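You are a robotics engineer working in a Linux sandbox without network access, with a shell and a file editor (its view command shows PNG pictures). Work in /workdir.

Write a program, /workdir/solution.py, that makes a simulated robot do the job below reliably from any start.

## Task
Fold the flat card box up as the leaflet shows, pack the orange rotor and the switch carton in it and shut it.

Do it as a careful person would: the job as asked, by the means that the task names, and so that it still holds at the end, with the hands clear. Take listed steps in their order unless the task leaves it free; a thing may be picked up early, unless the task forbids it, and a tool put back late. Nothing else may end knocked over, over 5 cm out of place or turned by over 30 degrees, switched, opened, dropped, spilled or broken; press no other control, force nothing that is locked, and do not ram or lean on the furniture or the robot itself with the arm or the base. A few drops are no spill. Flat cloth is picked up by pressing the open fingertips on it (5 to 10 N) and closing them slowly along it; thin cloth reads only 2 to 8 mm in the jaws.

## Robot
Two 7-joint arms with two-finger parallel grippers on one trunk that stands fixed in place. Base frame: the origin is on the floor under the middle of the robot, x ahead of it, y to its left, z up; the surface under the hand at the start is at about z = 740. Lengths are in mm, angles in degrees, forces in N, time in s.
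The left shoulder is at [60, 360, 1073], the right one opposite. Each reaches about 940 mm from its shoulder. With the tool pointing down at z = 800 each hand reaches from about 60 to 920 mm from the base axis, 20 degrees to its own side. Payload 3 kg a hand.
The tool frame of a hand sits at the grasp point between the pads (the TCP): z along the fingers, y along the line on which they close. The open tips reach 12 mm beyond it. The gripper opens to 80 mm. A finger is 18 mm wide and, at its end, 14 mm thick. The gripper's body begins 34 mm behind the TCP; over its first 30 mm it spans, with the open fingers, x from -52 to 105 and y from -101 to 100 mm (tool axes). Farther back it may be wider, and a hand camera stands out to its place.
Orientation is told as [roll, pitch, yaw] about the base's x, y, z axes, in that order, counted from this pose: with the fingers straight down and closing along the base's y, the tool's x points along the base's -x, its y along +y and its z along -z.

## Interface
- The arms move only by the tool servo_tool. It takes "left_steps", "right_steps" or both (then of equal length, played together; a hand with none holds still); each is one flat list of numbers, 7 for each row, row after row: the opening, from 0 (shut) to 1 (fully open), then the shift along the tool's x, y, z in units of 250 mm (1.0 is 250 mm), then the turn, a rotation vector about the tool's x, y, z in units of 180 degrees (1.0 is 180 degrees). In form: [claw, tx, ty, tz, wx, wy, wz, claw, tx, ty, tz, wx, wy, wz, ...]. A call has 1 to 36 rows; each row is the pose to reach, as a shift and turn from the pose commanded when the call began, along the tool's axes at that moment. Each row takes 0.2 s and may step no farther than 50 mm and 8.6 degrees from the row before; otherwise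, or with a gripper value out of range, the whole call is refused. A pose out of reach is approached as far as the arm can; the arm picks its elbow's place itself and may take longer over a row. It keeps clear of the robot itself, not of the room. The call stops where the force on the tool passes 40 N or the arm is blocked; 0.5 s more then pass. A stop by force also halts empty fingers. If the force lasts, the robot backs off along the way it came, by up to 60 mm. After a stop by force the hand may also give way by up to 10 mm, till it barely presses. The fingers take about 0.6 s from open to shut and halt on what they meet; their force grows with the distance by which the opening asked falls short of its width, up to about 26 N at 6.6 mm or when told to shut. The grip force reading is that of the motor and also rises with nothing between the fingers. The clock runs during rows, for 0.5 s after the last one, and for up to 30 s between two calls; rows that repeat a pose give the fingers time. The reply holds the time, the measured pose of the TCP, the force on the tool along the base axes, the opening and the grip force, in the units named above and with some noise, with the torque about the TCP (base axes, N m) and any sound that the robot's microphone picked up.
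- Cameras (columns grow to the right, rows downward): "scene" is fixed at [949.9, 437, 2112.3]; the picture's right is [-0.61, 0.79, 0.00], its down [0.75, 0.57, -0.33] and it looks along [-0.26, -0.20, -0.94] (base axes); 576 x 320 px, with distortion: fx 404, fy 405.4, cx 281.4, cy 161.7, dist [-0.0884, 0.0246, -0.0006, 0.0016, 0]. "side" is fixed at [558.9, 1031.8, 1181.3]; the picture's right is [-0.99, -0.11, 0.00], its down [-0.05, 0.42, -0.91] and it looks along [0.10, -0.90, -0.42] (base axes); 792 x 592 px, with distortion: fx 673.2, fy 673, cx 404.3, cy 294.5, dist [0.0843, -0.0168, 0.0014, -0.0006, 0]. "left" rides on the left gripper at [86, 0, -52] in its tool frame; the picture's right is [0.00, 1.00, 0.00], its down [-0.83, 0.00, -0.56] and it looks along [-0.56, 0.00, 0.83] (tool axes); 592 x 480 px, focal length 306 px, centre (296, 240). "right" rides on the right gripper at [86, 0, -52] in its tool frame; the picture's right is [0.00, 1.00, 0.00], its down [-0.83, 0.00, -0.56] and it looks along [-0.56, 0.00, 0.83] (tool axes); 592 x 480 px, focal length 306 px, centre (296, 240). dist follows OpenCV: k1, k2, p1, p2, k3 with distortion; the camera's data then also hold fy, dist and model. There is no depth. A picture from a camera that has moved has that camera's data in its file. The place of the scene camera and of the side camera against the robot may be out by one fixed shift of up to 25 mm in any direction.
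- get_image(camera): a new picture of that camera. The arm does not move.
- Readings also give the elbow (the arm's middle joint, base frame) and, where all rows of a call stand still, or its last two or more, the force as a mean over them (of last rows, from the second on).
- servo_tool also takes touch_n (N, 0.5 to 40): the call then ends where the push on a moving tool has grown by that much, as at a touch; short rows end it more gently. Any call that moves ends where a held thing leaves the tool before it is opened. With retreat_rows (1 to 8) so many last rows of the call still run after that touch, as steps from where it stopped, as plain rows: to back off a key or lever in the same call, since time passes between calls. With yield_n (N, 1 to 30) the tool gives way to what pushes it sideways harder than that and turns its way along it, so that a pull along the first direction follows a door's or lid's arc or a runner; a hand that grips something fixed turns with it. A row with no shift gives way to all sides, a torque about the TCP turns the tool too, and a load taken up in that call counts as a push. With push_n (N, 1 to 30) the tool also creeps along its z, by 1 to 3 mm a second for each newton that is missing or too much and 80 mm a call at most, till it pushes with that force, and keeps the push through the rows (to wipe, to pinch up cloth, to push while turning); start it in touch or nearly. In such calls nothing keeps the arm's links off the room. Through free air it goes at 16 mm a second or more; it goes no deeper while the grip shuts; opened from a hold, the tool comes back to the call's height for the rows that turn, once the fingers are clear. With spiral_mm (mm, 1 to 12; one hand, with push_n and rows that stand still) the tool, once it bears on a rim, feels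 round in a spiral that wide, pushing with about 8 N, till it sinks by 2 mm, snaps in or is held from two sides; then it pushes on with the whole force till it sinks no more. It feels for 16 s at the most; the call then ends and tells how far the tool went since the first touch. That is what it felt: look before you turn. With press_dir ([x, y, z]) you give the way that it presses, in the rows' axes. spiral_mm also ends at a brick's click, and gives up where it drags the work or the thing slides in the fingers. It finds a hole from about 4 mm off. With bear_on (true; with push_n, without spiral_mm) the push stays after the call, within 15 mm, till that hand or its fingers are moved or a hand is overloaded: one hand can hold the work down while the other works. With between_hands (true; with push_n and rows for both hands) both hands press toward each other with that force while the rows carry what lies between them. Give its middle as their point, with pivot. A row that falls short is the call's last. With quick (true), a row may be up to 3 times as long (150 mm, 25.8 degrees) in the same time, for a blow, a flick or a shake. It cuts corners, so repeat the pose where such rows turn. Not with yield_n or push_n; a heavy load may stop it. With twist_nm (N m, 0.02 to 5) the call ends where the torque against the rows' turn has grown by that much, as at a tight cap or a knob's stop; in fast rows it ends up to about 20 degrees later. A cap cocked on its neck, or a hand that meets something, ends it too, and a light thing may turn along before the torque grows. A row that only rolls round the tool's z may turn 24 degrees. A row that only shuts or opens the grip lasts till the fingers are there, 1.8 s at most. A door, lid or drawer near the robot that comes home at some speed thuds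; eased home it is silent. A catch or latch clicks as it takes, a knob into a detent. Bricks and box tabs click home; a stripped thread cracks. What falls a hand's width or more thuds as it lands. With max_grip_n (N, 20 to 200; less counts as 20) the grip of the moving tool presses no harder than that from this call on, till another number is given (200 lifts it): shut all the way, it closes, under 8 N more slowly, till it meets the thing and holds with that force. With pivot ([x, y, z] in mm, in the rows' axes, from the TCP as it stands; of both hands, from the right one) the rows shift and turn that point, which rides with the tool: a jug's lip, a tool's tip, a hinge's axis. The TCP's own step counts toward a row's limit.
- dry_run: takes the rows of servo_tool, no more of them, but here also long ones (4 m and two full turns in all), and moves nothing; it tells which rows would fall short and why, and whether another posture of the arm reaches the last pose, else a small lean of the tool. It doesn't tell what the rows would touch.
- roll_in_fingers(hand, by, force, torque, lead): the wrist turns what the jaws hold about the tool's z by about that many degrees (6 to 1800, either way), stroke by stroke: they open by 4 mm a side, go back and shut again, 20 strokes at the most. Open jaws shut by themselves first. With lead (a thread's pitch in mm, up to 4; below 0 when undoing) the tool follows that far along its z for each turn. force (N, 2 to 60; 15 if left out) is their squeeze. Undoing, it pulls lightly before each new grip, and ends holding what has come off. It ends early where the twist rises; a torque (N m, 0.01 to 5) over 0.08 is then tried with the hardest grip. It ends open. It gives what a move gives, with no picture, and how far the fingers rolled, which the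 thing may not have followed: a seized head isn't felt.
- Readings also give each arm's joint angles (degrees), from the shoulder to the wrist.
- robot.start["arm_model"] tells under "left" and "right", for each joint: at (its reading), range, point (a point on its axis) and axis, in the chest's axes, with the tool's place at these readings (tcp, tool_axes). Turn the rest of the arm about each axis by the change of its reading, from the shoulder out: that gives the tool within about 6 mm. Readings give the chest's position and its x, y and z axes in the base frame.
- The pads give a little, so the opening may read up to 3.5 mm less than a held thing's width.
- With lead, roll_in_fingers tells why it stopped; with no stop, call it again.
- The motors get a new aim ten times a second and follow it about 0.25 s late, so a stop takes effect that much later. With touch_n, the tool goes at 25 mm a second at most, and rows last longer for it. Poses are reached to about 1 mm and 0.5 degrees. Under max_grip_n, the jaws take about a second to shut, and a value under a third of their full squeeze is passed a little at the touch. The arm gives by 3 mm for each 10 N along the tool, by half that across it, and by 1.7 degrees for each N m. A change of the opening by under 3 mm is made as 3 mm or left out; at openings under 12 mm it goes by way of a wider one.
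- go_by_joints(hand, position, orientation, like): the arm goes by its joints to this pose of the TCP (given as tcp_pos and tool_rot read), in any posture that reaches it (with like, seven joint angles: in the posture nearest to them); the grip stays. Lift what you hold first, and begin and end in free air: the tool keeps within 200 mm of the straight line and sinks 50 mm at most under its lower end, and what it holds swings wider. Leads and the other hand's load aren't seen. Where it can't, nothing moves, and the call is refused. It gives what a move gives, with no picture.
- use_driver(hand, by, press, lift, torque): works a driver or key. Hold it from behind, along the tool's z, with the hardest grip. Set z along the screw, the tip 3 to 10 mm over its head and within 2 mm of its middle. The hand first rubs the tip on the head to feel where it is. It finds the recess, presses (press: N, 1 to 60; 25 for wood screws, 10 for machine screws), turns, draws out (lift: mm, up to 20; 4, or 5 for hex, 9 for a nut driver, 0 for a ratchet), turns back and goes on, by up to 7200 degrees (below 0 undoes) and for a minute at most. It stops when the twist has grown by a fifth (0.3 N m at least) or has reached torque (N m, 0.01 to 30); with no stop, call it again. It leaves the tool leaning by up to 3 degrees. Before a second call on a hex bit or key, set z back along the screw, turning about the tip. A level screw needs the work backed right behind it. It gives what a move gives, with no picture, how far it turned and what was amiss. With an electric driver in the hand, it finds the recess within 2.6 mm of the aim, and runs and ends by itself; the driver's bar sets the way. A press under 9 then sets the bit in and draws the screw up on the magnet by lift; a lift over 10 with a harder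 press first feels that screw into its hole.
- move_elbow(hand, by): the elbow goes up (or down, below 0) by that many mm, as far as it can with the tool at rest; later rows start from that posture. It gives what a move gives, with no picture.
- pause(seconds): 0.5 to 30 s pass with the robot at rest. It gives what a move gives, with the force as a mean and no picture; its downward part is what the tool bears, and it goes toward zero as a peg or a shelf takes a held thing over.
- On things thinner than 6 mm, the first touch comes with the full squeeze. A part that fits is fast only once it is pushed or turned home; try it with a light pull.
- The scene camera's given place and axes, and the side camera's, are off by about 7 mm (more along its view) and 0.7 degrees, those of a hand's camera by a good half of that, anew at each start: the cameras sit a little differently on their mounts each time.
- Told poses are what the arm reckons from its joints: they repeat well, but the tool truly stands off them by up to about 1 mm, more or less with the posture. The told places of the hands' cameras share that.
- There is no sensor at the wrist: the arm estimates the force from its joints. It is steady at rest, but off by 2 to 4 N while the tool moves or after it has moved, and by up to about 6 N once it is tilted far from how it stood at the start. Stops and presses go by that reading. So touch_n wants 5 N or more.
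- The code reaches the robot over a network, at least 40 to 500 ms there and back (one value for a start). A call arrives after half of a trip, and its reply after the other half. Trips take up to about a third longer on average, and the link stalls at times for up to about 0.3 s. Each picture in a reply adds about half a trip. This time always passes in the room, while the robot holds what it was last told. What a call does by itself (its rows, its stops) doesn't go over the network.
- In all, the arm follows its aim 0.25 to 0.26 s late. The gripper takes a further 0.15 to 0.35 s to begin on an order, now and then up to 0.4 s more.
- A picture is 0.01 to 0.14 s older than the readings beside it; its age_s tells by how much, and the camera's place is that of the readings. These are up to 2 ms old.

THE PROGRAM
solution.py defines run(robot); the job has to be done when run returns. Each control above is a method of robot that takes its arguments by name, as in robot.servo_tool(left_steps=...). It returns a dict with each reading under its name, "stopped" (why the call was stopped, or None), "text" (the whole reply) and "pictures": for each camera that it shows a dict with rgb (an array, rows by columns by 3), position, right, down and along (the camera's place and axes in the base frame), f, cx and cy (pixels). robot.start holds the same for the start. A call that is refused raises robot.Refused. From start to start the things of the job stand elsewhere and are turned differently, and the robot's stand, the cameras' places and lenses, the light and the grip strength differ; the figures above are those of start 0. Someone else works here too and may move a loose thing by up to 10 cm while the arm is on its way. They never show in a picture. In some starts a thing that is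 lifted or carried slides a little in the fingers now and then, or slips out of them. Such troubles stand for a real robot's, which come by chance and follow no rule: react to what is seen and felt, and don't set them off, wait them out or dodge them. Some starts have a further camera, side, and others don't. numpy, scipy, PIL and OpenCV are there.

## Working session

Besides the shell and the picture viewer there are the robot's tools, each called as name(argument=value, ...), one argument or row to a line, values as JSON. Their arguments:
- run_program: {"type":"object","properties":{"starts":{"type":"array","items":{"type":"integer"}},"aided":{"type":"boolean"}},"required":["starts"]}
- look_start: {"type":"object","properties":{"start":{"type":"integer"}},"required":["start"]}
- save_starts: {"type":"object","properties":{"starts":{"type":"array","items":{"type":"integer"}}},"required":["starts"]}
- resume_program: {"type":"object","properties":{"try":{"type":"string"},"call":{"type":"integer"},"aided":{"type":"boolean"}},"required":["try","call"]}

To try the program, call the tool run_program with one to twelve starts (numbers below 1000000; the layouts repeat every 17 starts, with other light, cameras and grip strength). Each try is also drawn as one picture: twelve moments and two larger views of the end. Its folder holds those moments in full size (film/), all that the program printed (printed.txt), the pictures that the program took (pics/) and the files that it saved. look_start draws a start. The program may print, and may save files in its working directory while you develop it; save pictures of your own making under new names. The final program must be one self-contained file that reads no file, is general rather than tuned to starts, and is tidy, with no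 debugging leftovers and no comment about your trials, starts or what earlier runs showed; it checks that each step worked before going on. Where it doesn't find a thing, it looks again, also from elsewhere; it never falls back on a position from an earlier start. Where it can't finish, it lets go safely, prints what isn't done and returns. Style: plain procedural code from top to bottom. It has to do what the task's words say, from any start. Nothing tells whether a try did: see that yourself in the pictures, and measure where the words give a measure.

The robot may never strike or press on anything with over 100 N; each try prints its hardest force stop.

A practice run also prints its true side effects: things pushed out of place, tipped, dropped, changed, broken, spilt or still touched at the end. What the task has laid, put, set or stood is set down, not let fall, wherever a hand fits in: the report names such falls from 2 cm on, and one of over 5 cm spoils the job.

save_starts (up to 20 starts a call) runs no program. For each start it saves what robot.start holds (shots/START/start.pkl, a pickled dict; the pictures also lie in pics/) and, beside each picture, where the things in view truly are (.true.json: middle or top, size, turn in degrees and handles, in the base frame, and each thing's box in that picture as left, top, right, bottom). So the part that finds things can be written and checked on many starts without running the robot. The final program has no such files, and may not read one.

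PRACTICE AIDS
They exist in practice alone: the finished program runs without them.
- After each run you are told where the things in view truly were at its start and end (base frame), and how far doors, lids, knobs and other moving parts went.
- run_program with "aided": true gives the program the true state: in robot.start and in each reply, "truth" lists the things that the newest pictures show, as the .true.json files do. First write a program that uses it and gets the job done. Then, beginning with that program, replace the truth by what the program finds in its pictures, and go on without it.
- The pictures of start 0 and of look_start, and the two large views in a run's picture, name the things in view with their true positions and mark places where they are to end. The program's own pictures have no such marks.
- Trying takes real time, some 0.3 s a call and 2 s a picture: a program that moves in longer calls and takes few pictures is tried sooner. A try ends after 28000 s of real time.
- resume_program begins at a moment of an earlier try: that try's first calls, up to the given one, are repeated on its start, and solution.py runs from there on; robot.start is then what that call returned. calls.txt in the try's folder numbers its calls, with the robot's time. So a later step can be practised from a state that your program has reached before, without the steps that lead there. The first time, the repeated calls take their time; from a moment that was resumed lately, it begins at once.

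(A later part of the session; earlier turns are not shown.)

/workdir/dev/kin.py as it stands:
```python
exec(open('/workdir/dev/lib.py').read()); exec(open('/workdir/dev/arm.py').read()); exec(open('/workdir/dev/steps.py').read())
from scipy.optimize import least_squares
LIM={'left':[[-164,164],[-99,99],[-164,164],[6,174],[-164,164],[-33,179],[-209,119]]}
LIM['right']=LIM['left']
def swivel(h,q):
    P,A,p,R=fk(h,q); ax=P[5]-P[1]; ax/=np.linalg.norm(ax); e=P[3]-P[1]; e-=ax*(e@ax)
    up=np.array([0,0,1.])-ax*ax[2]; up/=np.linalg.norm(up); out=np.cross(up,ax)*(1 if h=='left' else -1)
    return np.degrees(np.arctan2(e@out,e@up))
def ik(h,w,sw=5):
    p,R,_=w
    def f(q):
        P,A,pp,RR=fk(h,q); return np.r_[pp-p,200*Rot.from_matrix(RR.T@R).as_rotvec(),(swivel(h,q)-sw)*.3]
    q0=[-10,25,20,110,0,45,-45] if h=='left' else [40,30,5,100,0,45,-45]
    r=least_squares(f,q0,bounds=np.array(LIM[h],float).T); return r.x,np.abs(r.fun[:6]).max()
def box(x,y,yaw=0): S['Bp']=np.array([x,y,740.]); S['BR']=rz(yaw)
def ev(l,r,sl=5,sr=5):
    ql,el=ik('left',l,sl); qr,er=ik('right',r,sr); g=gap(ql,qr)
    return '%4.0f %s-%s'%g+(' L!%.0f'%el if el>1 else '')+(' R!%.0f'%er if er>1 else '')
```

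```bash
cd /workdir; cat src/c_steps.py
```

```text
# ---------------------------------------------------------------- steps

def attempt(what, done, action, tries=3):
    """Do a step, and do it again until the cameras show that it has worked."""
    for _ in range(tries):
        if done():
            return
        try:
            action()
        except Trouble as trouble:
            print('%s: %s' % (what, trouble))
            log('TROUBLE', what, str(trouble)[:110]); st('trouble')  #dev
            let_go()
        go_home()
        look()
        stage(what)  #dev
    if not done():
        raise GiveUp(what)


def let_go():
    """Take the load off both hands and free what they pinch."""
    go(**{hand: (measured(hand)[0] + 3 * Z, measured(hand)[1], min(80, opening(hand) + 14)) for hand in HANDS}, hold=4)


def angle(name):
    return S['angles'][name]


def side_name(sign):
    return 'far ' if sign > 0 else 'near '


def hold_down(hand, u, v, lean=20, width=80):
    """Pin the card to the table with both fingertips."""
    move(hand, pose([u, v, 40], across(hand, lean), HEEL, width))
    press(hand, [u, v, 3], across(hand, lean), HEEL, 21)
    st('hold')  #dev


def drag_blank(x, y):
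    """Slide the flat blank under the fingertips toward this place, square to the robot.

    It takes both hands to turn it. The card lags behind the fingers, so they go farther than it has to.
    """
    spots = {'left': 220, 'right': -20}
    if stretch(pose([0, -20, 3], across('right', 12))) > 690:
        spots = {'left': 30}
    goal = {hand: np.array([x, y + v, TABLE]) for hand, v in spots.items()}
    if len(spots) == 1:
        goal['left'] = np.array([x, y, TABLE]) + S['axes'] @ (30 * V)
    lags = {hand: np.clip(0.12 * (in_box(goal[hand]) - v * V), -35, 35) for hand, v in spots.items()}
    starts = {hand: v * V - lags[hand] for hand, v in spots.items()}
    go(**{'right': place([x, min(y, S['box'][1]) - 200, TABLE + 200], across('right')),
          **{hand: pose(starts[hand] + 50 * Z, across(hand, 12), HEEL, 40) for hand in spots}})
    for hand in spots:
        press(hand, starts[hand] + 3 * Z, across(hand, 12), HEEL, 13)
    st('drag0')  #dev
    ends = {}
    for hand in spots:
        position, rot, _ = S['aim'][hand]
        height = (position + rot @ HEEL)[2] - TABLE
        ends[hand] = place(goal[hand] + S['axes'] @ lags[hand] + height * Z, across(hand, 12) if len(spots) == 2 else rot, HEEL)
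    set_box(x, y, 0)
    go(**ends, step=12, hold=2)
    st('drag1')  #dev
    go(**{hand: raised(hand, 28) for hand in spots}, step=5)


def blank_lies_at(x, y):
    return np.all(np.abs(S['box'] - [x, y, 0]) < [8, 12, 2.5])


def catch_edge(hand, at, outward, grip, step=3.0):
    """Slide a fingertip along the table against a flat panel's edge until it grips it.

    at(d, z) is the waypoint with the finger d outside the edge; returns the last d and z.
    """
    move(hand, at(8, 12), step=20)
    move(hand, at(8, 4), step=4, hold=1)
    sag = S['aim'][hand][0][2] - measured(hand)[0][2]
    move(hand, at(8, sag - 2), step=0.8, hold=1)
    table = sag - 2 + measured(hand)[0][2] - S['aim'][hand][0][2]
    d, z = 5.0, float(np.clip(table, -0.7, 1.5)) + sag - 0.8
    move(hand, at(d, z), step=1.5, hold=1)
    tare(hand)
    st(' table %.1f sag %.1f' % (table, sag))  #dev
    for d in np.arange(2 - step, -13, -step):
        move(hand, at(d, z), step=1.5, hold=1)
        st(' creep d%.0f z%.1f' % (d, z))  #dev
        if force(hand) @ outward > grip and d < -2:
            break
    return d, z


def side_pose(hand, u, z, width=None):
    """The left hand works the far side, the right hand the near one."""
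    sign, rot = SIGN[hand], across(hand, 20)
    return pose([sign * u, sign * 20, z], rot, flank(rot, -sign * U), width)


def lift_side(hand):
    """Start a side's crease: lift its edge by friction while the other hand pins the floor."""
    sign, other = SIGN[hand], HANDS[hand == 'left']
    go(**{other: [pose([-sign * 10, -sign * 45, z], across(other, 20), HEEL, 80) for z in (90, 40)],
          hand: [side_pose(hand, 149, z, 0) for z in (90, 25)]})
    hold_down(other, -sign * 10, -sign * 45)
    d, z = catch_edge(hand, lambda d, z: side_pose(hand, 145 + d, z), sign * U, 8)
    arc = []
    for a in (2, 4, 7, 10, 14, 18, 22, 26, 30, 35, 40, 45, 50, 55, 60, 65):
        c, s = cos_sin(a)
        arc.append(side_pose(hand, 91.5 + 53.5 * c + 1.5 * s + d * np.interp(a, [30, 70], [1, 0.6]),
                             z + 53.5 * s - np.interp(a, [30, 70], [0, 3])))
    move(hand, arc, hold=1)
    st('a65')  #dev
    shift(hand, [sign * 35, 0, 3], step=6)


def crease_sides():
    """Push both sides over toward each other, well past upright, since they spring back."""
    def both(u, z, width=None):
        return {hand: side_pose(hand, u, z, width) for hand in HANDS}

    def arc(angles):
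        points = []
        for a in angles:
            c, s = cos_sin(a)
            u, z = (53.5 * c, 53.5 * s - 10.5) if a <= 90 else (43 * c, 43 * s)
            points.append(both(91.5 + u + 1.5 * s - np.interp(a, [30, 60], [0, 2]), 1.5 + z - 1.5 * c))
        return {hand: [point[hand] for point in points] for hand in HANDS}

    go(**both(152, 90, 0))
    go(**both(152, 17), step=25)
    go(**both(140, 17), step=4)
    go(**arc([*range(35, 121, 5), 124, 128, 132, 136]), hold=12)
    st('q136')  #dev
    go(**arc(range(130, 89, -8)))
    go(**both(125, 46), step=8)


def fold_ear(hand, sign, squeeze):
    """Swing an ear inward, then pinch it flat against its side so that it stays square."""
    name = side_name(sign) + ('back ear' if hand == 'left' else 'front ear')

    def at(inward, beyond, width=56, z=21):
        return pose([sign * (91.5 - inward), SIGN[hand] * (83 + beyond), z], across(hand), width=width)

    if angle(name) < 45:
        move(hand, at(4, 46, z=90))
        move(hand, at(4, 46), step=25)
        move(hand, [at(35 + 46 * cos_sin(a)[1], 46 * cos_sin(a)[0]) for a in range(-20, 101, 10)], hold=1)
        st('swung')  #dev
        move(hand, [at(77, 66), at(7, 66)], step=20)
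    else:
        move(hand, at(7, 66, z=90))
        move(hand, at(7, 66), step=25)
    move(hand, [at(7, 30), at(12, 10), at(10, -10), at(4, -22)], step=8, hold=1)
    move(hand, at(12, -28, 40), hold=2)
    move(hand, at(squeeze / 2 - 1.5, -30, squeeze), hold=4)
    st('pinch')  #dev
    move(hand, at(10, -28, 46), hold=3)
    move(hand, [at(10, -10, 46), at(10, 30, 46)], step=10)
    move(hand, raised(hand, 100))


def ears_left(end):
    return [sign for sign in (1, -1) if angle(side_name(sign) + end + ' ear') < 78]


def fold_ears(end):
    if end == 'front':
        hold_down('left', 0, 165)
    else:
        hold_down('right', 0, -165, lean=8)
    for sign in ears_left(end):
        fold_ear('right' if end == 'front' else 'left', sign, 23 if end == 'front' else 11)


def hold_sides_upright():
    """Press the back ears down and draw them together: that squares the sides and pins the box."""
    def at(z, width):
        return pose([0, 85, z], across('left', 17), width=width)

    move('left', at(100, 80))
    move('left', at(70, 80), step=20, hold=2)
    tare('left')
    z = 55.0
    move('left', at(z, 80), step=2, hold=1)
    for width in (74, 68, 62, 56, 52):
        z += np.clip((force('left')[2] - 14) / 3.4, -3, 2)
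        move('left', at(z, width), step=1.5, hold=3)
    bear('left', 22)
    st('ears held')  #dev


def behind(v, z, lean=0, width=0):
    """The right hand's leading finger pushes toward the lid with its back at this point."""
    return pose([0, v, z], along(lean), (0, width / 2 + (14 if width else 12), 12), width)


def astride(z, width, v=-88, lean=0):
    """The right hand stands over the front wall, its outer finger's pad on the wall's face."""
    return pose([0, v, z], along(lean), (0, -width / 2, 12), width)


def lift_front(flat):
    """Lift the free edge of the front strip by friction, get under it and push it upright."""
    def edge(a, push, drop, lean):
        c, s = cos_sin(np.cumsum([a, a / 2, a / 2]))
        lengths = [53.1, 6.9, 51.5]
        return behind(-86.5 - c @ lengths - 1.5 * s[2] + push, 1.5 + s @ lengths - 1.5 * c[2] + drop, lean)

    if flat:
        d, z = catch_edge('right', lambda d, z: behind(-198 - d, z, -2), -V, 5, step=2)
        move('right', [edge(a, -d, z, -2 if a < 17 else 0) for a in (1, 2, 4, 6, 8, 10, 12, 14, 16, 19, 22, 25, 28, 31, 34)], hold=1)
        st('t34')  #dev
        move('right', [edge(a, -d * (a - 10) / 24, z, 0) for a in range(30, 9, -4)], hold=1)
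    move('right', behind(-208, 22))
    move('right', [behind(-208, 5), behind(-198, 6), behind(-194, 10)], step=5, hold=1)
    move('right', [edge(a, 3, -12, min(8, a / 3)) for a in (10, 13, 16, 20, 24, 28, 32, 36, 40, 43, 46)], hold=1)
    st('t46')  #dev


def roll_front_over():
    """Open the jaws behind the upright strip and roll its inner wall over the ears."""
    def over(a, radius, lean):
        return behind(*(np.array([0, -85.5, 54.6]) + radius * ray(a) + 1.5 * ray(a + 90))[1:], lean, 42)

    move('right', [behind(-115, 92, 8, width) for width in np.repeat(range(0, 43, 7), 2)], step=8, hold=2)
    bear('left', 22)
    move('right', [behind(-100, 96, 10, 42), over(80, 43, 12)], step=8, hold=1)
    move('right', [over(65, 43, 16), over(45, 43, 22), over(25, 45, 26)], step=5, hold=1)
    st('psi25')  #dev


def gather_front():
    """Bring a front wall that was rolled over before, and has sprung back, between the jaws."""
    move('right', astride(100, 80, -145, 30))
    move('right', astride(30, 80, -140, 30), step=15)
    move('right', [astride(1.5 + 45 * cos_sin(a)[1], 80, -88 - 45 * cos_sin(a)[0], 30) for a in range(40, 91, 10)], step=8, hold=1)
    move('right', [astride(46, width, -89, 26) for width in np.repeat(range(77, 41, -7), 2)], hold=1)
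    st('gathered')  #dev


def lock_tabs():
    """Slide down astride the double wall and close it under the palm until its tabs click home."""
    bear('left', 18)
    move('right', [astride(46, 42, -89, 20), astride(43, 42, -88, 14), astride(37, 42, -87.5, 8)], step=3, hold=1)
    for z, width, lean in ((30, 38, 4), (24, 30, 0), (15, 27, 0)):
        move('right', astride(z, width, -87, lean), step=3, hold=2)
        st('B z%d w%d' % (z, width))  #dev
    shift('left', [0, 0, 30], step=4)
    shift('left', [0, 60, 30])
    S['clicks'] = 0
    for z, width in ((14, 22), (14, 17), (13, 13), (8, 13)):
        move('right', astride(z, width, -87), step=3, hold=3)
        st('B z%d w%d' % (z, width))  #dev
    for z in (5, 12, 8):
        if S['clicks'] >= 2:
            break
        move('right', pose([0, -81, z], DOWN), step=2, hold=1)
        set_jaws('right', 7.5, hold=5)
        st('w7.5')  #dev
        set_jaws('right', 16, hold=5)
        move('right', pose([0, -81, 5], DOWN), step=2, hold=2)
        st('palm 5')  #dev
    move('right', pose([0, -81, 0], DOWN, width=16), step=2, hold=3)
    st('palm 0')  #dev
    move('right', pose([0, -81, 20], DOWN), step=4)


def fold_front():
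    bend = angle('front wall') + angle('wall top') + angle('inner wall')
    go(left=pose([0, 85, 110], across('left', 17), width=80), right=behind(-202, 130))
    hold_sides_upright()
    if bend < 100:
        lift_front(bend < 10)
        roll_front_over()
    else:
        gather_front()
    lock_tabs()


def front_is_locked():
    return abs(angle('front wall') - 90) < 8 and abs(angle('wall top') + angle('inner wall') - 180) < 10


def fold_over(rot, tip, crease, outward, top, rest):
    """Fold a 45 mm panel of the lid from its rest angle to top, with the left hand's shut fingers."""
    def at(out, z):
        return pose(np.asarray(crease) + out * outward + z * Z, rot, tip, 0)

    def by_edge(a, push, z):
        c, s = cos_sin(a)
        return at(45 * c + 1.5 * s + push, z + 45 * s)

    def by_face(a):
        c, s = cos_sin(a)
        radius = np.interp(a, [60, 100], [38, 36])
        if a <= 90:
            return at(45 * c + 1.5 * s - np.interp(a, [30, 70, 90], [4, 2, 0]), max(1, 45 * s - 45 + radius))
        return at(radius * c + 1.5 * s, 1.5 + radius * s - 1.5 * c)

    move('left', at(49, 90))
    if rest < 8:
        d, z = catch_edge('left', lambda d, z: at(45 + d, z), outward, 7)
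        move('left', [by_edge(a, d, z) for a in (2, 4, 7, 10, 14, 18, 22, 26, 30)], hold=1)
        st('a30')  #dev
        move('left', [by_edge(24, d / 2, z), by_edge(18, 0, z), by_edge(12, 6, z)], hold=1)
        rest = 9
    low = max(1.0, 45 * cos_sin(rest)[1] - 7)
    move('left', [at(50, low + 4), at(49, low)], step=20)
    move('left', by_face(rest), step=3, hold=1)
    move('left', [by_face(a) for a in [*np.arange(rest + 3, min(top, 90), 5), *np.arange(top, 90, -8)[::-1], top]], hold=3)
    st('top')  #dev
    if top > 90:
        move('left', [by_face(a) for a in np.linspace(top - 10, 80, 6)])
    shift('left', 30 * outward, step=8)
    move('left', raised('left', 110))


def lid_hold_lean():
    """The least lean with which the right hand reaches the lid over the tray, or None."""
    leans = [lean for lean in range(18, 25, 2) if stretch(pose([0, 162, 3], across('right', lean), HEEL)) < 699]
    return leans[0] if leans else None


def slide_tray():
    """Pull the tray to the right by its front wall, so that the right hand reaches the lid."""
    x, y, _ = S['box']
    reachable = SHOULDER['right'][1] + np.sqrt(770 ** 2 - (x - SHOULDER['right'][0]) ** 2) - 85
    go(left=pose([0, 230, 190], across('left')), right=pose([0, -83, 120], DOWN, width=36))
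    move('right', pose([0, -83, 24], DOWN), step=20)
    set_jaws('right', 0, hold=5)
    set_box(x, min(y - 15, reachable), 0)
    move('right', pose([0, -83, 24], DOWN), step=8, hold=2)
    set_jaws('right', 30)


def hold_lid(rot):
    lean = lid_hold_lean() or 26
    go(left=pose([0, 340, 130], rot, width=0), right=pose([0, 162, 130], across('right', lean), HEEL, 50))
    hold_down('right', 0, 162, lean, 50)


def wings_left():
    return [sign for sign in (1, -1) if angle(side_name(sign) + 'wing') < 84]


def fold_wings():
    rot = across('left', 20)
    hold_lid(rot)
    for sign in wings_left():
        fold_over(rot, flank(rot, -sign * U), [sign * 87, 270, 0], sign * U, 172, angle(side_name(sign) + 'wing'))


def fold_flap():
    """The flap is creased only a little past square: its spring is what keeps the lid shut."""
    rest = angle('flap')
    hold_lid(across('left', 10))
    if rest < 25:
        move('left', pose([0, 370, 110], across('left')))
        fold_over(DOWN, (0, -12, 12), [0, 302.4, 0], V, 70, rest)
        move('left', pose([0, 370, 110], across('left', 10)))
        rest = 34
    fold_over(across('left', 10), TOE, [0, 302.4, 0], V, 108, rest)


def on_lid(wall, lid, distance, outside=1.5):
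    """Point on the lid's outer face, this far from its crease, at these two hinge angles."""
    return np.array([0, 86.5, 1.5]) + 53 * ray(wall) + distance * ray(wall + lid) + outside * ray(wall + lid - 90)


def hold_front():
    """Pin the tray by the top of its front wall, leaning clear of the lid."""
    move('right', pose([0, -84, 100], across('right', 45), HEEL, 0))
    press('right', [0, -84, 56], across('right', 45), HEEL, 20)
    st('anchor')  #dev


def raise_back_wall():
    """Pinch the flap and swing the lid up by it, so that the back wall's crease holds it off the table."""
    def at(wall, lid, flap, radius=24, width=0, aside=0):
        a = wall + lid + flap
        return pose(on_lid(wall, lid, 162.9, 0) + radius * ray(a) + aside * ray(a - 90), along(a - 90), width=width)

    move('left', pose([0, 330, 170], across('left'), width=36))
    hold_front()
    move('left', at(0, 0, 70, 110, 36, 4))
    move('left', at(0, 0, 70, 24, 36, 4), step=15)
    move('left', at(0, 0, 70), hold=4)
    st('pinch')  #dev
    move('left', [at(a, min(a / 2, 4), np.interp(a, [0, 40, 78], [70, 45, 36])) for a in [*range(3, 31, 3), *range(33, 79, 5)]], hold=2)
    st('lifted')  #dev
    move('left', [at(a, 0, np.interp(a, [30, 70], [50, 40])) for a in range(70, 29, -8)], hold=1)
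    move('left', at(30, 0, 50, width=36), hold=3)
    move('left', at(30, 0, 50, 80, 36), step=15)
    st('free')  #dev


def shut_lid():
    """Swing the lid over with the left hand, bend the flap in with the right, and press the lid home."""
    def under(wall, lid, distance, lean=48, width=0):
        return pose(on_lid(wall, lid, distance), along(-lean), (0, -width / 2 - (14 if width else 12), 12), width)

    def astride_corner(a, gap=0):
        lean = 188 - a
        distance = (80 * cos_sin(lean)[0] - 1.5 - gap + 1.5 * cos_sin(a)[1]) / -cos_sin(a)[0]
        return pose(on_lid(90, a - 90, distance), along(-lean), (0, -40, 12), 80)

    def on_flap(a, flap, radius, off=0):
        off += 1.5 + 9 * abs(cos_sin(a + flap - 215)[1])
        return pose(on_lid(90, a - 90, 162.9, 0) + radius * ray(a + flap) + off * ray(a + flap - 90), across('right', 35), width=0)

    rest = angle('back wall') - 4
    move('left', pose([0, 350, 210], across('left'), width=0))
    hold_front()
    move('left', pose([0, 370, 200], along(-30)))
    move('left', [under(rest, 0, 215), under(rest, 0, 154)], step=15)
    st('under')  #dev
    swing = ((26, 0, 153), (34, 1, 152), (42, 2, 151), (50, 5, 148), (65, 10, 140), (80, 15, 125), (88, 20, 105), (90, 28, 90))
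    move('left', [under(*point) for point in swing if point[0] > rest + 2], step=8, hold=1)
    st('up')  #dev
    move('left', [under(90, 28, 90, 48, width) for width in range(10, 81, 10)], step=8, hold=1)
    move('left', [under(90, 38, 86, 48, 80), under(90, 44, 86, 45, 80)], step=8, hold=1)
    shift('right', [0, 0, 18], step=3, hold=2)
    shift('right', [0, -70, 10], step=15)
    move('left', [astride_corner(a, 2) for a in (140, 145, 150, 155)], step=4, hold=1)
    st('clamp')  #dev
    move('right', [pose([0, -150, 150], across('right', 35)), on_flap(155, 50, 33, 15)], step=20)
    move('right', [on_flap(155, flap, 33) for flap in range(55, 116, 10)], step=3, hold=1)
    st('f105')  #dev
    tare('left')
    for a, flap, radius in ((159, 116, 33), (163, 115, 31), (166, 113, 25), (168, 109, 20)):
        go(left=astride_corner(a), right=on_flap(a, flap, radius), step=2, hold=1)
        st('g%d' % a)  #dev
    shift('right', [0, -15, 4], step=3)
    shift('right', [0, -80, 20])
    for a in (172, 176, 180):
        move('left', astride_corner(a), step=2, hold=1)
        st('g%d' % a)  #dev
        if force('left')[2] > 15:
            raise Trouble('the lid does not go down')
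    shift('left', [0, 8, 15], step=2, hold=2)


def lid_is_shut():
    return abs(angle('back wall') + angle('lid') - 180) < 6


def fold_box():
    for hand in HANDS:
        name = side_name(SIGN[hand]) + 'side'
        attempt('lifting the ' + name, lambda: angle(name) > 22, lambda: lift_side(hand))
    attempt('creasing the sides', lambda: min(angle('near side'), angle('far side')) > 66, crease_sides)
    for end in ('front', 'back'):
        attempt('folding the %s ears' % end, lambda: not ears_left(end), lambda: fold_ears(end))
    attempt('folding and locking the front wall', front_is_locked, fold_front)
    attempt('sliding the tray within reach', lid_hold_lean, slide_tray)
    attempt('folding the wings', lambda: not wings_left(), fold_wings)
    attempt('folding the flap', lambda: angle('flap') > 48, fold_flap)
    attempt('raising the back wall', lambda: angle('back wall') > 17, raise_back_wall)
```

```bash
cd /workdir; cat src/d_items.py src/z_dev.py
```

```text
# ---------------------------------------------------------------- the rotor and the carton

ITEMS = {'rotor': {'period': 90, 'open': 62, 'height': 11.5, 'held': (22, 56), 'spot': (34, 28)},
         'carton': {'period': 180, 'open': 70, 'height': 5.0, 'held': (38, 48), 'spot': (-36, -18)}}


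def leaning(point, yaw, most):
    """Tool axes at this yaw, leaning outward as little as it takes to reach a point; None if it takes more than most."""
    outward = (np.asarray(point) - SHOULDER['right']) * [1, 1, 0]
    for lean in range(0, most + 1, 2):
        rot = turn(np.cross(outward, Z) / np.linalg.norm(outward), lean) @ turn(Z, yaw) @ DOWN
        if stretch(place(point, rot)) < 706:
            return rot
    return None


def grip_axes(name):
    x, y, yaw = S['items'][name]
    period = ITEMS[name]['period']
    return leaning([x, y, TABLE + 5], (yaw + period / 2 - 15) % period - period / 2 + 15, 6)


def hover_over(name, axes, width):
    """Bring the right hand over an item and find it again from there."""
    for _ in range(4):
        before, rot = S['items'][name][:2].copy(), axes(name)
        if rot is None:
            raise Trouble('the %s lies too far away' % name)
        move('right', place([*before, TABLE + 75], rot, width=width), hold=2)
        find_item(name)
        if np.linalg.norm(S['items'][name][:2] - before) < 15 and axes(name) is not None:
            return axes(name)
    raise Trouble('the %s does not lie still' % name)


def draw_nearer(name):
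    """Draw an item that is too far away to be gripped toward the robot, under the fingertips."""
    def axes(name):
        x, y, _ = S['items'][name] - SHOULDER['right']
        return leaning([*S['items'][name][:2], TABLE + 19], np.degrees(np.arctan2(y, x)), 38)

    rot = hover_over(name, axes, 0)
    top = np.array([*S['items'][name][:2], TABLE + 19])
    way = (SHOULDER['right'] - top) * [1, 1, 0]
    way /= np.linalg.norm(way)
    move('right', place(top + 8 * Z, rot, HEEL), step=15, hold=1)
    tare('right')
    move('right', place(top - 2.5 * Z, rot, HEEL), step=2, hold=1)
    st('on top')  #dev
    move('right', place(top - 2.5 * Z + 55 * way, rot, HEEL), step=6, hold=1)
    st('drawn')  #dev
    shift('right', [0, 0, 20], step=6)


def pick(name):
    """Take an item off the table with the right hand; returns the height of the tips and the tool's axes."""
    rot = hover_over(name, grip_axes, ITEMS[name]['open'])
    x, y, _ = S['items'][name]
    height = ITEMS[name]['height'] + 15 * abs(rot[2, 1])
    move('right', place([x, y, TABLE + 35], rot))
    move('right', place([x, y, TABLE + height], rot), step=8, hold=1)
    st('down %s h %.0f' % (name, height))  #dev
    set_jaws('right', 0, hold=8, max_grip_n=20)
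    st('grip ff %.0f' % S['reply']['right_finger_force'])  #dev
    check_held(name)
    return height, rot


def check_held(name):
    low, high = ITEMS[name]['held']
    if not low < opening('right') < high:
        raise Trouble('the %s is not in the fingers' % name)


def release():
    width = opening('right') + 7
    set_jaws('right', width, hold=4, max_grip_n=200)
    st('released')  #dev
    shift('right', [0, 0, 30], step=8)


def park(name, spot):
    """Carry an item, just clear of the table, to a place out of the folding's way."""
    move('left', pose([0, 260, 200], across('left')))
    height, rot = pick(name)
    shift('right', [0, 0, 8], step=4)
    move('right', place([*spot, TABLE + height + 8], rot), step=20)
    check_held(name)
    move('right', place([*spot, TABLE + height], rot), step=3, hold=1)
    release()
    S['items'][name][:2] = spot


def pack(name):
    """Set an item down on the floor of the box."""
    move('left', pose([0, 330, 230], across('left')))
    height, _ = pick(name)
    u, v = ITEMS[name]['spot']
    shift('right', [0, 0, 10], step=4)
    move('right', raised('right', 12 + height + 65), step=20)
    check_held(name)
    move('right', pose([u, v, height + 65], across('right')), step=25)
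    st('over')  #dev
    check_held(name)
    move('right', pose([u, v, 24], across('right')), step=12)
    move('right', pose([u, v, max(9.5, height + 3)], across('right')), step=2, hold=2)
    st('set')  #dev
    release()


def is_packed(name):
    return np.all(np.abs(in_box([*S['items'][name][:2], TABLE])[:2]) < 62)


def clearance(spot, work):
    """Distance from a point of the table to where the card and the fingers go while folding."""
    u, v = spot[0] - work[0], spot[1] - work[1]
    return min(np.hypot(max(abs(u) - half, 0), max(front - v, 0)) for half, front in ((158, -162), (98, -206), (28, -245)))


def free_spot(name, work):
    """The nearest free place on the table that is out of the way and in easy reach."""
    here = S['items'][name][:2]
    others = [item[:2] for key, item in S['items'].items() if key != name]
    spots = [np.array([x, y], float) for x in range(380, 830, 10) for y in range(-400, 0, 10)]
    for spot in sorted(spots, key=lambda spot: np.linalg.norm(spot - here)):
        if (clearance(spot, work) > 60 and stretch(place([*spot, TABLE + 5], DOWN)) < 685 and on_table(spot)
                and all(np.linalg.norm(spot - other) > 115 for other in others)):
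            return spot
    raise GiveUp('finding room for the %s beside the box' % name)


def bring_into_reach(name):
    attempt('drawing the %s nearer' % name, lambda: grip_axes(name) is not None, lambda: draw_nearer(name), 5)


def arrange():
    """Bring the blank to the table's edge, square to the robot, with the items clear of it."""
    x, y = max(S['edge'] + 92, 455), 142
    clear_y = max(y, max(item[1] for item in S['items'].values()) + 270)
    attempt('bringing the blank into reach', lambda: blank_lies_at(x, clear_y), lambda: drag_blank(x, clear_y), 6)
    calibrate()
    for name in ITEMS:
        bring_into_reach(name)
        attempt('moving the %s aside' % name, lambda: clearance(S['items'][name], (x, y)) > 52,
                lambda: park(name, free_spot(name, (x, y))))
    attempt('bringing the blank into place', lambda: blank_lies_at(x, y), lambda: drag_blank(x, y), 6)


def run(robot):
    S.update(robot=robot, reply=robot.start, clicks=0, tare={}, items={})
    S['aim'] = {hand: (*measured(hand), 80.0) for hand in HANDS}
    dev_start(robot)  #dev
    try:
        if not RESUME:  #dev
            survey()  #undent
            arrange()  #undent
        fold_box()
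        for name in ('carton', 'rotor'):
            bring_into_reach(name)
            attempt('packing the ' + name, lambda: is_packed(name), lambda: pack(name))
        attempt('shutting the lid', lid_is_shut, shut_lid)
        print('The box is folded, packed and shut.')
    except (GiveUp, Trouble) as reason:
        print('Not done: %s, and what follows it.' % reason)
        log('GIVEUP', reason)  #dev

import pickle, json
np.set_printoptions(precision=1, suppress=True, linewidth=200)
DEV = dict(T={}, calls=0, shown={}, rec=[])
TN = {'near side': 'left side', 'far side': 'right side', 'near front ear': 'left front ear', 'far front ear': 'right front ear', 'near back ear': 'left back ear', 'far back ear': 'right back ear', 'front wall': 'front wall', 'wall top': 'wall top', 'inner wall': 'inner wall', 'back wall': 'back wall', 'lid': 'lid', 'flap': 'lid flap', 'near wing': 'left lid wing', 'far wing': 'right lid wing'}
SH = dict(zip(TN, 'Ns Fs NF FF NB FB fw wt iw bw lid flap Nw Fw'.split()))
LAY = {(639,216):(468,-255),(599,76):(357,-310),(634,163):(457,-250),(665,265):(514,-196),(605,74):(386,-270),(746,295):(510,-289),(696,204):(482,-290),(670,100):(500,-320),(570,187):(360,-250),(655,-17):(503,-345),(644,115):(332,-300),(568,65):(350,-310),(652,215):(460,-235),(587,126):(421,-255),(569,142):(360,-290),(539,113):(421,-260),(535,155):(414,-245)}
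AM = {'left': {'at': [22.4, -3.34, 4.91, 120.94, 0.4, 62.33, 27.03], 'point': [[60.0, 360.0, 0.0], [60.0, 360.0, 0.0], [43.0, 367.0, 315.5], [116.2, 329.2, 320.3], [452.7, 156.1, 215.4], [452.7, 156.1, 215.4], [531.1, 115.8, 108.5]], 'axis': [[0.0, 0.0, -1.0], [0.3811, 0.9245, 0.0], [0.0539, -0.0222, -0.9983], [0.4587, 0.8886, 0.005], [-0.7885, 0.4044, 0.4635], [0.4558, 0.8901, -0.0012], [-0.0004, 0.0015, 1.0]], 'tcp': [531.1, 115.6, 8.5], 'tool_axes': [[-1.0, 0.0016, -0.0004], [0.0016, 1.0, -0.0015], [0.0004, -0.0015, -1.0]]}, 'right': {'at': [2.9, -10.7, 4.22, 139.84, 1.01, 50.85, 6.4], 'point': [[60.0, -360.0, 0.0], [60.0, -360.0, 0.0], [1.4, -363.0, 310.5], [81.8, -352.8, 325.8], [429.3, -312.3, 147.2], [429.3, -312.3, 147.2], [516.7, -302.4, 40.2]], 'axis': [[0.0, 0.0, 1.0], [-0.0507, 0.9987, 0.0], [-0.1855, -0.0094, 0.9826], [-0.1228, 0.9923, -0.0137], [0.7705, 0.0866, -0.6315], [-0.1117, 0.9937, 0.0], [-0.0001, 0.0, -1.0]], 'tcp': [516.7, -302.4, -59.8], 'tool_axes': [[-1.0, -0.0002, 0.0001], [-0.0002, 1.0, 0.0], [-0.0001, 0.0, -1.0]]}}
def fk(h, q):
    m = AM[h]; Rr = np.eye(3); t = np.zeros(3); P = []; A = []
    for p, a, d in zip(m['point'], m['axis'], np.array(q) - m['at']):
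        p = np.array(p); a = np.array(a); P.append(Rr @ p + t); A.append(Rr @ a)
        Q = Rotation.from_rotvec(a * np.radians(d)).as_matrix(); t = t + Rr @ (p - Q @ p); Rr = Rr @ Q
    o = np.array([0, 0, 1073.0])
    return np.array(P) + o, np.array(A), Rr @ np.array(m['tcp']) + t + o, Rr @ np.array(m['tool_axes']).T
def caps(h, q):
    P, A, p, R = fk(h, q); w = P[5]; b = A[5] * (1 if h == 'right' else -1); f = A[4] * np.sign(A[4] @ (w - P[3])); x, y, z = R.T
    return {'upper': (P[1], P[2], 65), 'elbow': (P[3] - 55 * A[3], P[3] + 55 * A[3], 58), 'fore': (w - 310 * f, w - 210 * f, 58), 'thin': (w - 200 * f + 70 * b, w + 80 * b, 32),
            'head': (w, w + 75 * b, 50), 'l6': (w, p - 207 * z, 48), 'l7': (p - 130 * z, p - 250 * z, 45), 'body': (p - 65 * z - 72 * y, p - 65 * z + 72 * y, 32),
            'block': (p - 50 * z - 38 * x, p - 110 * z - 38 * x, 16), 'cam': (p - 56 * z + 88 * x, p - 100 * z + 40 * x, 18)}
def gap(ql, qr):
    a = caps('left', ql); b = caps('right', qr); s = np.linspace(0, 1, 14)[:, None]; best = []
    for i, (p0, p1, r) in a.items():
        for j, (q0, q1, t) in b.items():
            best.append((np.linalg.norm((p0 + s * (p1 - p0))[:, None] - (q0 + s * (q1 - q0))[None], axis=2).min() - r - t, i, j))
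    return min(best)
def swivel(h, q=None):
    P, A, p, R = fk(h, q); ax = P[5] - P[1]; ax /= np.linalg.norm(ax); e = P[3] - P[1]; e -= ax * (e @ ax)
    up = np.array([0, 0, 1.]) - ax * ax[2]; up /= np.linalg.norm(up); out = np.cross(up, ax) * (1 if h == 'left' else -1)
    return np.degrees(np.arctan2(e @ out, e @ up))
def log(*a, file='log.txt'):
    with open(file, 'a') as f: print(*a, file=f)
def detail(*a): log(*a, file='detail.txt')
def dev_note(r):
    DEV['calls'] += 1
    for t in r.get('truth') or []: DEV['T'][t['name'].replace('flat card box ', '')] = t
    DEV['seen'] = [t['name'].replace('flat card box ', '') for t in r.get('truth') or []]
    S.setdefault('fresh', set()).update(DEV['seen'])
    extra = [l for l in r['text'].split('\n') if l and not l.startswith(('left_', 'right_', 'chest', 'clock', 'left joints', 'right joints', 'stops so far', 'picture', 'camera'))]
    extra = ' | '.join(extra).replace('(the readings are from after the stop); the commanded pose is now the measured one', '').replace('; the commanded pose is now the measured one', '')
    if extra and 'left_tcp_pos' in r and not r.get('pictures'): detail('   >>', extra[:170])
    if 'leant' in extra or 'thud' in extra or 'crack' in extra: log('   >>', extra[:120])
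def dev_start(robot):
    dev_note(robot.start); DEV['calls'] = RESUME
    S['aim'] = {hand: (*measured(hand), 80.0) for hand in HANDS}
    if RESUME:
        S.update(STATE); set_box(*S['box'])
        if robot.start.get('truth'): look()
def true_box():
    T = DEV['T']; b = T['flat card box']; yaw = b['yaw']; c = np.array(b['centre'], float)
    ref = {'left side': (-91.5, 0), 'right side': (91.5, 0), 'front wall': (0, -86.5), 'back wall': (0, 86.5)}
    if abs(T.get('back wall', {'now': 9})['now']) < 1.5:
        ref['lid'] = (0, 139.5)
        if abs(T.get('lid', {'now': 9})['now']) < 1.5: ref['lid flap'] = (0, 302.4)
    ks = [k for k in ref if k in S['fresh']]
    if len(ks) >= 3:
        A = np.array([(0, 0)] + [ref[k] for k in ks], float); Q = np.array([c[:2]] + [T[k]['pivot'][:2] for k in ks], float); a = A - A.mean(0); q = Q - Q.mean(0)
        y = np.degrees(np.arctan2((a[:, 0] * q[:, 1] - a[:, 1] * q[:, 0]).sum(), (a * q).sum())); yaw = np.clip(y, yaw - .5, yaw + .5)
        c = Q.mean(0) - turn(Z, yaw)[:2, :2] @ A.mean(0)
    return np.array([c[0], c[1], yaw])
def dev_from_truth(box=True):
    T = DEV['T']
    if box:
        set_box(*true_box()); S['angles'] = {k: T[v]['now'] if v in T else S.get('angles', {}).get(k, 0) for k, v in TN.items()}
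        if 'edge' not in S: S['edge'], S['end'] = min(LAY.items(), key=lambda kv: np.hypot(kv[0][0] - S['box'][0], kv[0][1] - S['box'][1]))[1]
    for k, n, o in (('rotor', 'orange rotor', 45), ('carton', 'switch carton', 0)):
        if n in T: S['items'][k] = np.array([*T[n]['centre'][:2], T[n]['yaw'] + o], float)
def dev_record(c):
    T = DEV['T']
    if 'flat card box' in T:
        log(json.dumps(dict(call=DEV['calls'], cam=c, box=list(true_box()), angles={k: T[v]['now'] for k, v in TN.items() if v in T}, seen=DEV['seen'], items={n: T[n] for n in ('orange rotor', 'switch carton') if n in T}, hands={h: [measured(h)[0].tolist(), measured(h)[1].tolist(), opening(h)] for h in HANDS})), file='truth.jsonl')
def dev_angles(every=False):
    T = DEV['T']; out = []
    for k, v in TN.items():
        if v in T and (abs(T[v]['now'] - DEV['shown'].get((every, k), 0)) > 0.9): DEV['shown'][every, k] = T[v]['now']; out.append('%s=%.0f' % (SH[k], T[v]['now']))
    return ' '.join(out)
def st(tag):
    r = S['reply']; s = '%s #%d t=%.0f ' % (tag, DEV['calls'], r['clock'])
    for h in HANDS:
        p, R = measured(h); q = in_box(p + R[:, 2] * 12)
        if q[2] < 150 or 'lift' in tag: s += '%s %.0f %.0f %.1f F %.0f %.0f %.0f%s ' % (h[0].upper(), *q, *(S['axes'].T @ r[h + '_wrist_force']), ' w%.0f' % opening(h) if opening(h) > 1 else '')
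    g = gap(r['left_joint angles'], r['right_joint angles'])
    s += 'sw%.0f/%.0f ' % tuple(swivel(h, r[h + '_joint angles']) for h in HANDS) + ('gap%.0f %s-%s ' % g if g[0] < 22 else '')
    if 'flat card box' in DEV['T']:
        b = DEV['T']['flat card box']; s += '| %.0f %.0f y%.0f%s ' % (*in_box(b['centre'])[:2], b['yaw'], ' t%.0f' % b['tilt'] if b['tilt'] else '') + dev_angles()
    detail(s.replace('-0 ', '0 '))
def stage(what):
    s = '%s #%d t=%.0f box %.0f %.0f %.1f ' % (''.join(w[:5] for w in what.replace('the ', '').split()), DEV['calls'], S['reply']['clock'], *S['box'])
    s += 'sw%.0f/%.0f ' % tuple(swivel(h, S['reply'][h + '_joint angles']) for h in HANDS)
    if DEV['T']: s += dev_angles(True)
    if any(w in what for w in ('aside', 'pack', 'nearer')): s += ' ' + ' '.join('%s %.0f %.0f %.0f' % (k, *(in_box([*v[:2], 0])[:2] if 'pack' in what else v[:2]), v[2]) for k, v in S['items'].items())
    log(s); detail('==', s)
    log(DEV['calls'], repr({k: S[k] for k in ('box', 'angles', 'items', 'edge', 'end', 'mount') if k in S}).replace('\n', ''), file='states.txt')
```

```bash
cd /workdir; cat dev/L dev/D; cat dev/mock.py; cat dev/ortho.py; dev/L 060; ls runs/058_start11 runs/058_start11/pics | head -120; head -c 1500 runs/058_start11/truth.jsonl; cat runs/058_start11/pics/001_*.json | head -50
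```

```text
#!/bin/bash
# L [run]: stage logs of all tries of a run
n=${1:-$(ls /workdir/runs | tail -1 | cut -c1-3)}
for d in /workdir/runs/${n}_*; do echo "# $(basename $d)"; cat $d/log.txt | sed 's/  */ /g; s/-0\.0/0/g'; done
#!/bin/bash
# D try from to : detail lines between call numbers
awk -v a=$2 -v b=$3 '{if(match($0,/#[0-9]+/)) n=substr($0,RSTART+1,RLENGTH-1)+0; if(n>=a&&n<=b) print}' /workdir/runs/$1/detail.txt | sed 's/ t=[0-9]*//; s/  */ /g' | cut -c1-${4:-140}
# kinematic stand-in: catches python errors, checks reach and arm-to-arm gaps
import sys,os,pickle,json,numpy as np
from scipy.spatial.transform import Rotation as Rot
K={}; exec(open('/workdir/dev/kin.py').read(),K)
from scipy.optimize import least_squares
n=int(sys.argv[1]); IK=len(sys.argv)>2
os.makedirs('/tmp/mock',exist_ok=True); os.chdir('/tmp/mock'); os.system('rm -f *.txt *.jsonl')
G={}; exec(compile(open('/workdir/solution.py').read(),'solution.py','exec'),G)
st=pickle.load(open(f'/workdir/shots/{n}/start.pkl','rb')); T={}
for c in ['scene','side','left','right']:
    f=f'/workdir/shots/{n}/pics/000_{c}.true.json'
    if os.path.exists(f):
        for t in json.load(open(f))['things']: T[t['name']]=t
class R:
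    Refused=Exception
    def __init__(s):
        s.start=dict(st,truth=list(T.values())); s.r=dict(s.start); s.P={h:(np.array(st[h+'_tcp_pos'],float),G['DOWN'].copy()) for h in ('left','right')}; s.q={h:np.array(st[h+'_joint angles'],float) for h in s.P}; s.worst={}
    def servo_tool(s,**k):
        r=dict(s.r,stopped=None,text='',pictures={}); tr={}
        for h in s.P:
            if h+'_steps' not in k: continue
            rows=np.array(k[h+'_steps']).reshape(-1,7); assert 1<=len(rows)<=36; p0,R0=s.P[h]; pp,RR=p0,R0; tr[h]=[]
            for w in rows:
                assert 0<=w[0]<=1,w; p=p0+R0@w[1:4]*250; Rn=R0@Rot.from_rotvec(w[4:]*np.pi).as_matrix()
                assert np.linalg.norm(p-pp)<=50 and np.degrees(Rot.from_matrix(RR.T@Rn).magnitude())<=8.6; pp,RR=p,Rn; tr[h].append((p,Rn))
            s.P[h]=(pp,RR); r[h+'_tcp_pos']=list(pp); r[h+'_tool_rot']=list(Rot.from_matrix(RR@G['DOWN'].T).as_euler('xyz',degrees=True)); r[h+'_gripper_width']=max(w[0]*80,44 if 'max_grip_n' in k or s.r[h+'_gripper_width']==44 and w[0]==0 else 0)
        N=len(rows); r['clock']=s.r['clock']+.2*N+.9; s.r=r
        if IK:
            import traceback; who='/'.join(f.name for f in traceback.extract_stack() if f.filename=='solution.py' and f.name not in('run','go','move','attempt','<lambda>','fold_box','shift','arrange'))
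            for i in sorted({*range(2,N,4),N-1}):
                for h in tr:
                    p,Rn=tr[h][i]
                    def f(q):
                        P,A,pp,RR=K['fk'](h,q); return np.r_[pp-p,200*Rot.from_matrix(RR.T@Rn).as_rotvec(),(K['swivel'](h,q)-3)*.3]
                    lim=np.array(K['LIM'][h],float).T
                    o=least_squares(f,np.clip(s.q[h],lim[0]+.1,lim[1]-.1),bounds=lim,xtol=1e-3,ftol=1e-3,max_nfev=15); s.q[h]=o.x
                    if np.abs(o.fun[:6]).max()>1.5: s.worst[who+' reach '+h]=min(s.worst.get(who+' reach '+h,(0,)),(-round(np.abs(o.fun[:6]).max()),))
                g=K['gap'](s.q['left'],s.q['right'])
                if g[0]<25: s.worst[who]=min(s.worst.get(who,(99,)),(round(g[0]),*g[1:]))
        return r
    def get_image(s,camera): return dict(stopped=None,text='',pictures={},truth=list(T.values()))
    def go_by_joints(s,**k): return s.r
    def pause(s,**k): return s.r
rb=R(); S=G['S']; real=G['look']
G['look']=lambda:None; G['find_item']=lambda n:None
def attempt(what,done,action,tries=3):
    if done(): return
    action(); A=S['angles']
    if 'lifting' in what: A[what[12:]]=30
    if 'creasing' in what: A['near side']=A['far side']=76
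    if 'flap' in what: A['flap']=57
    if 'back wall' in what: A['back wall']=25
    G['go_home'](); G['stage'](what)
G['attempt']=attempt
if 'survey_mock' in G: G['survey']=G['survey_mock']
G['run'](rb); print(open('log.txt').read().strip().split('\n')[-1]); print(rb.worst)
import json,numpy as np,cv2,glob
def load(fn):
    c=json.load(open(fn+'.json')); c['rgb']=cv2.imread(fn+'.png')[:,:,::-1].copy(); return c
def project(c,P):
    P=np.asarray(P,float)-np.array(c['position'])
    x=P@np.array(c['right']);y=P@np.array(c['down']);z=P@np.array(c['along'])
    x=x/z;y=y/z
    if 'dist' in c:
        k1,k2,p1,p2,k3=c['dist'];r2=x*x+y*y;s=1+k1*r2+k2*r2*r2+k3*r2**3
        x,y=x*s+2*p1*x*y+p2*(r2+2*x*x),y*s+p1*(r2+2*y*y)+2*p2*x*y
    return np.stack([c['cx']+c['f']*x,c['cy']+c.get('fy',c['f'])*y],-1),z
def ortho(c,cen,yaw,ur=(-170,170),vr=(-220,370),z=743,s=2.5):
    v=np.arange(vr[1],vr[0],-1/s);u=np.arange(ur[1],ur[0],-1/s)
    V,U=np.meshgrid(v,u);a=np.radians(yaw)
    P=np.stack([cen[0]+U*np.cos(a)-V*np.sin(a),cen[1]+U*np.sin(a)+V*np.cos(a),0*U+z],-1)
    q,d=project(c,P)
    return cv2.remap(c['rgb'],q[...,0].astype('f4')-0.5,q[...,1].astype('f4')-0.5,cv2.INTER_CUBIC)
if __name__=='__main__':
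    for s in range(17):
        T={}
        for c in ['scene','side','left','right']:
            for t in json.load(open(f'shots/{s}/pics/000_{c}.true.json'))['things']: T[t['name']]=t
        if s==0: acc={}
        b=T['flat card box']
        # yaw from pivots
        yaw=b['yaw']
        if 'flat card box lid' in T and 'flat card box inner wall' in T:
            d=np.array(T['flat card box lid']['centre'])-T['flat card box inner wall']['centre']; yaw=np.degrees(np.arctan2(-d[0],d[1]))
        a=np.radians(yaw);M=np.array([[np.cos(a),np.sin(a),0],[-np.sin(a),np.cos(a),0],[0,0,1]])
        for n,t in T.items():
            if 'pivot' in t:
                acc.setdefault(n,[]).append(np.r_[M@(np.array(t['pivot'])-b['centre']),M@(np.array(t['centre'])-b['centre']), M@(np.array(t.get('handles',[t['centre']])[0])-b['centre'])])
    for n,v in acc.items(): print(n,len(v),np.round(np.mean(v,0),1), np.round(np.std(v,0).max(),1))
    c=load('shots/1/pics/000_left')
    im=ortho(c,(599,76),0).copy()
    for v in range(-200,371,50):
        x=int((370-v)*2.5);cv2.line(im,(x,0),(x,12),(255,255,255));cv2.putText(im,str(v),(x,25),0,.4,(255,255,255))
    for u in range(-150,151,50):
        y=int((170-u)*2.5);cv2.line(im,(0,y),(12,y),(255,255,255));cv2.putText(im,str(u),(14,y),0,.4,(255,255,255))
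    cv2.imwrite('dev/m.png',im[:,:,::-1])
# 060_start0
surve #5 t=3 box 639 216 22.8 sw-1/-0 
bringblankintoreach #16 t=22 box 577 225 14.6 sw0/8 
bringblankintoreach #26 t=36 box 564 223 11.7 sw1/8 
bringblankintoreach #36 t=50 box 563 221 10.3 sw1/7 
bringblankintoreach #46 t=64 box 564 219 8.9 sw1/8 
bringblankintoreach #56 t=78 box 563 218 7.9 sw1/8 
bringblankintoreach #66 t=93 box 563 216 6.5 sw1/8 
GIVEUP bringing the blank into reach
# 060_start14
surve #5 t=3 box 569 142 14.8 sw-1/-0 
bringblankintoreach #16 t=21 box 467 155 7.6 sw0/4 
bringblankintoreach #26 t=34 box 459 152 6.3 sw-0/5 
bringblankintoreach #36 t=47 box 458 150 5.4 sw-1/5 
bringblankintoreach #46 t=60 box 457 149 5.1 sw-1/5 
bringblankintoreach #56 t=72 box 458 148 4.6 sw-2/5 
bringblankintoreach #66 t=85 box 458 148 4.1 sw-2/5 
GIVEUP bringing the blank into reach
# 060_start3
surve #5 t=2 box 665 265 -4.3 sw-1/-0 
bringblankintoreach #16 t=18 box 614 224 -1.2 sw-1/7 
calib #23 t=25 box 614 224 -1.2 sw-1/7 
movincartoaside #38 t=49 box 614 224 -1.2 sw-1/8 rotor 864 -49 1 carton 740 -149 140
drawirotorneare #48 t=64 box 614 224 -1.2 sw-1/8 rotor 817 -68 1 carton 740 -149 140
drawirotorneare #58 t=79 box 614 224 -1.2 sw-1/8 rotor 772 -85 2 carton 738 -152 141
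GIVEUP finding room for the rotor beside the box
# 060_start9
surve #5 t=3 box 655 -17 -6.5 sw0/-1 
bringblankintoreach #16 t=21 box 604 98 -2.7 sw-0/7 
bringblankintoreach #27 t=36 box 596 116 -1.0 sw-1/7 
calib #34 t=44 box 596 116 -1.0 sw-1/6 
drawirotorneare #44 t=59 box 596 116 -1.0 sw-1/7 rotor 867 -163 -34 carton 570 -297 144
drawirotorneare #54 t=74 box 596 116 -1.0 sw-1/7 rotor 814 -176 -34 carton 570 -297 144
liftifarside #73 t=102 box 595 116 -0.6 sw-1/7 Fs=30
liftinearside #92 t=129 box 597 117 -0.2 sw-1/8 Ns=29
creassides #102 t=148 box 597 117 0.5 sw-1/8 Ns=75 Fs=75 NF=-1 NB=-1
foldifrontears #131 t=197 box 598 117 0.8 sw-0/8 Ns=74 NF=85 FF=82
foldibackears #160 t=245 box 599 118 0.8 sw-1/9 Fs=74 NB=89 FB=88
foldiandlockifrontwall #210 t=330 box 600 123 0.8 sw-0/8 Ns=89 Fs=89 NF=90 FF=90 fw=90 wt=88 iw=92
TROUBLE folding the wings a pose is out of reach
foldiwings #219 t=344 box 600 123 0.8 sw-0/7 
TROUBLE folding the wings a pose is out of reach
foldiwings #228 t=356 box 600 123 0.8 sw0/4 
TROUBLE folding the wings a pose is out of reach
foldiwings #237 t=369 box 600 123 0.8 sw0/3 
GIVEUP folding the wings
runs/058_start11:
calls.txt
detail.txt
film
film.png
log.txt
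pics
printed.txt
solution.py
states.txt
truth.jsonl

runs/058_start11/pics:
000_left.json
000_left.png
000_right.json
000_right.png
000_scene.json
000_scene.png
000_side.json
000_side.png
003_scene.json
003_scene.png
004_left.json
004_left.png
005_right.json
005_right.png
019_left.json
019_left.png
020_right.json
020_right.png
033_left.json
033_left.png
034_right.json
034_right.png
036_left.json
036_left.png
037_right.json
037_right.png
042_left.json
042_left.png
043_right.json
043_right.png
065_left.json
065_left.png
066_right.json
066_right.png
087_left.json
087_left.png
089_right.json
089_right.png
100_left.json
100_left.png
101_right.json
101_right.png
133_left.json
133_left.png
134_right.json
134_right.png
167_left.json
167_left.png
168_right.json
168_right.png
221_left.json
221_left.png
222_right.json
222_right.png
265_left.json
265_left.png
266_right.json
266_right.png
{"call": 3, "cam": "scene", "box": [567.5427482494139, 64.78534385037555, -2.3560484038218528], "angles": {"near side": 0.0, "near front ear": -0.0, "far front ear": -0.0, "near back ear": 0.0, "far back ear": 0.0, "front wall": -0.0, "wall top": -0.0, "inner wall": -0.0, "back wall": -0.0, "lid": 0.0, "flap": 0.0, "near wing": 0.0, "far wing": 0.0}, "seen": ["flat card box", "orange rotor", "inside", "switch carton", "left lid wing", "inner wall", "wall top", "lid", "left back ear", "front wall", "left front ear", "back wall", "lid flap", "right lid wing", "right front ear", "left side"], "items": {"orange rotor": {"name": "orange rotor", "centre": [636.0, -211.0, 749.0], "size": [101.0, 101.0, 19.0], "yaw": -89.0, "tilt": 0, "foot_top_z": [740.0, 759.0]}, "switch carton": {"name": "switch carton", "centre": [497.0, -232.0, 749.0], "size": [85.0, 45.0, 18.0], "yaw": -21.0, "tilt": 0, "foot_top_z":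 [740.0, 758.0]}}, "hands": {"left": [[502.1, 259.2, 1061.6], [[-0.9848077530122081, 0.0, -0.17364817766693033], [0.0, 1.0, 0.0], [0.17364817766693033, 0.0, -0.9848077530122081]], 80.0], "right": [[502.0, -121.3, 1062.0], [[-0.9851033245316452, 0.0028904892480583304, -0.17193919003126423], [0.003438673263492259, 0.9999899102481454, -0.00289048924805833], [0.1719291002794096, -0.0034386732634922586, -0.9851033245316452]], 80.0]}}
{"call": 4, "cam": "left", "box": [567.5427482494139, 64.78534385037555, -2.3560484038218528], "angles": {"near side": 0.0, "near front ear": -0.0, "far frocat: 'runs/058_start11/pics/001_*.json': No such file or directory
```

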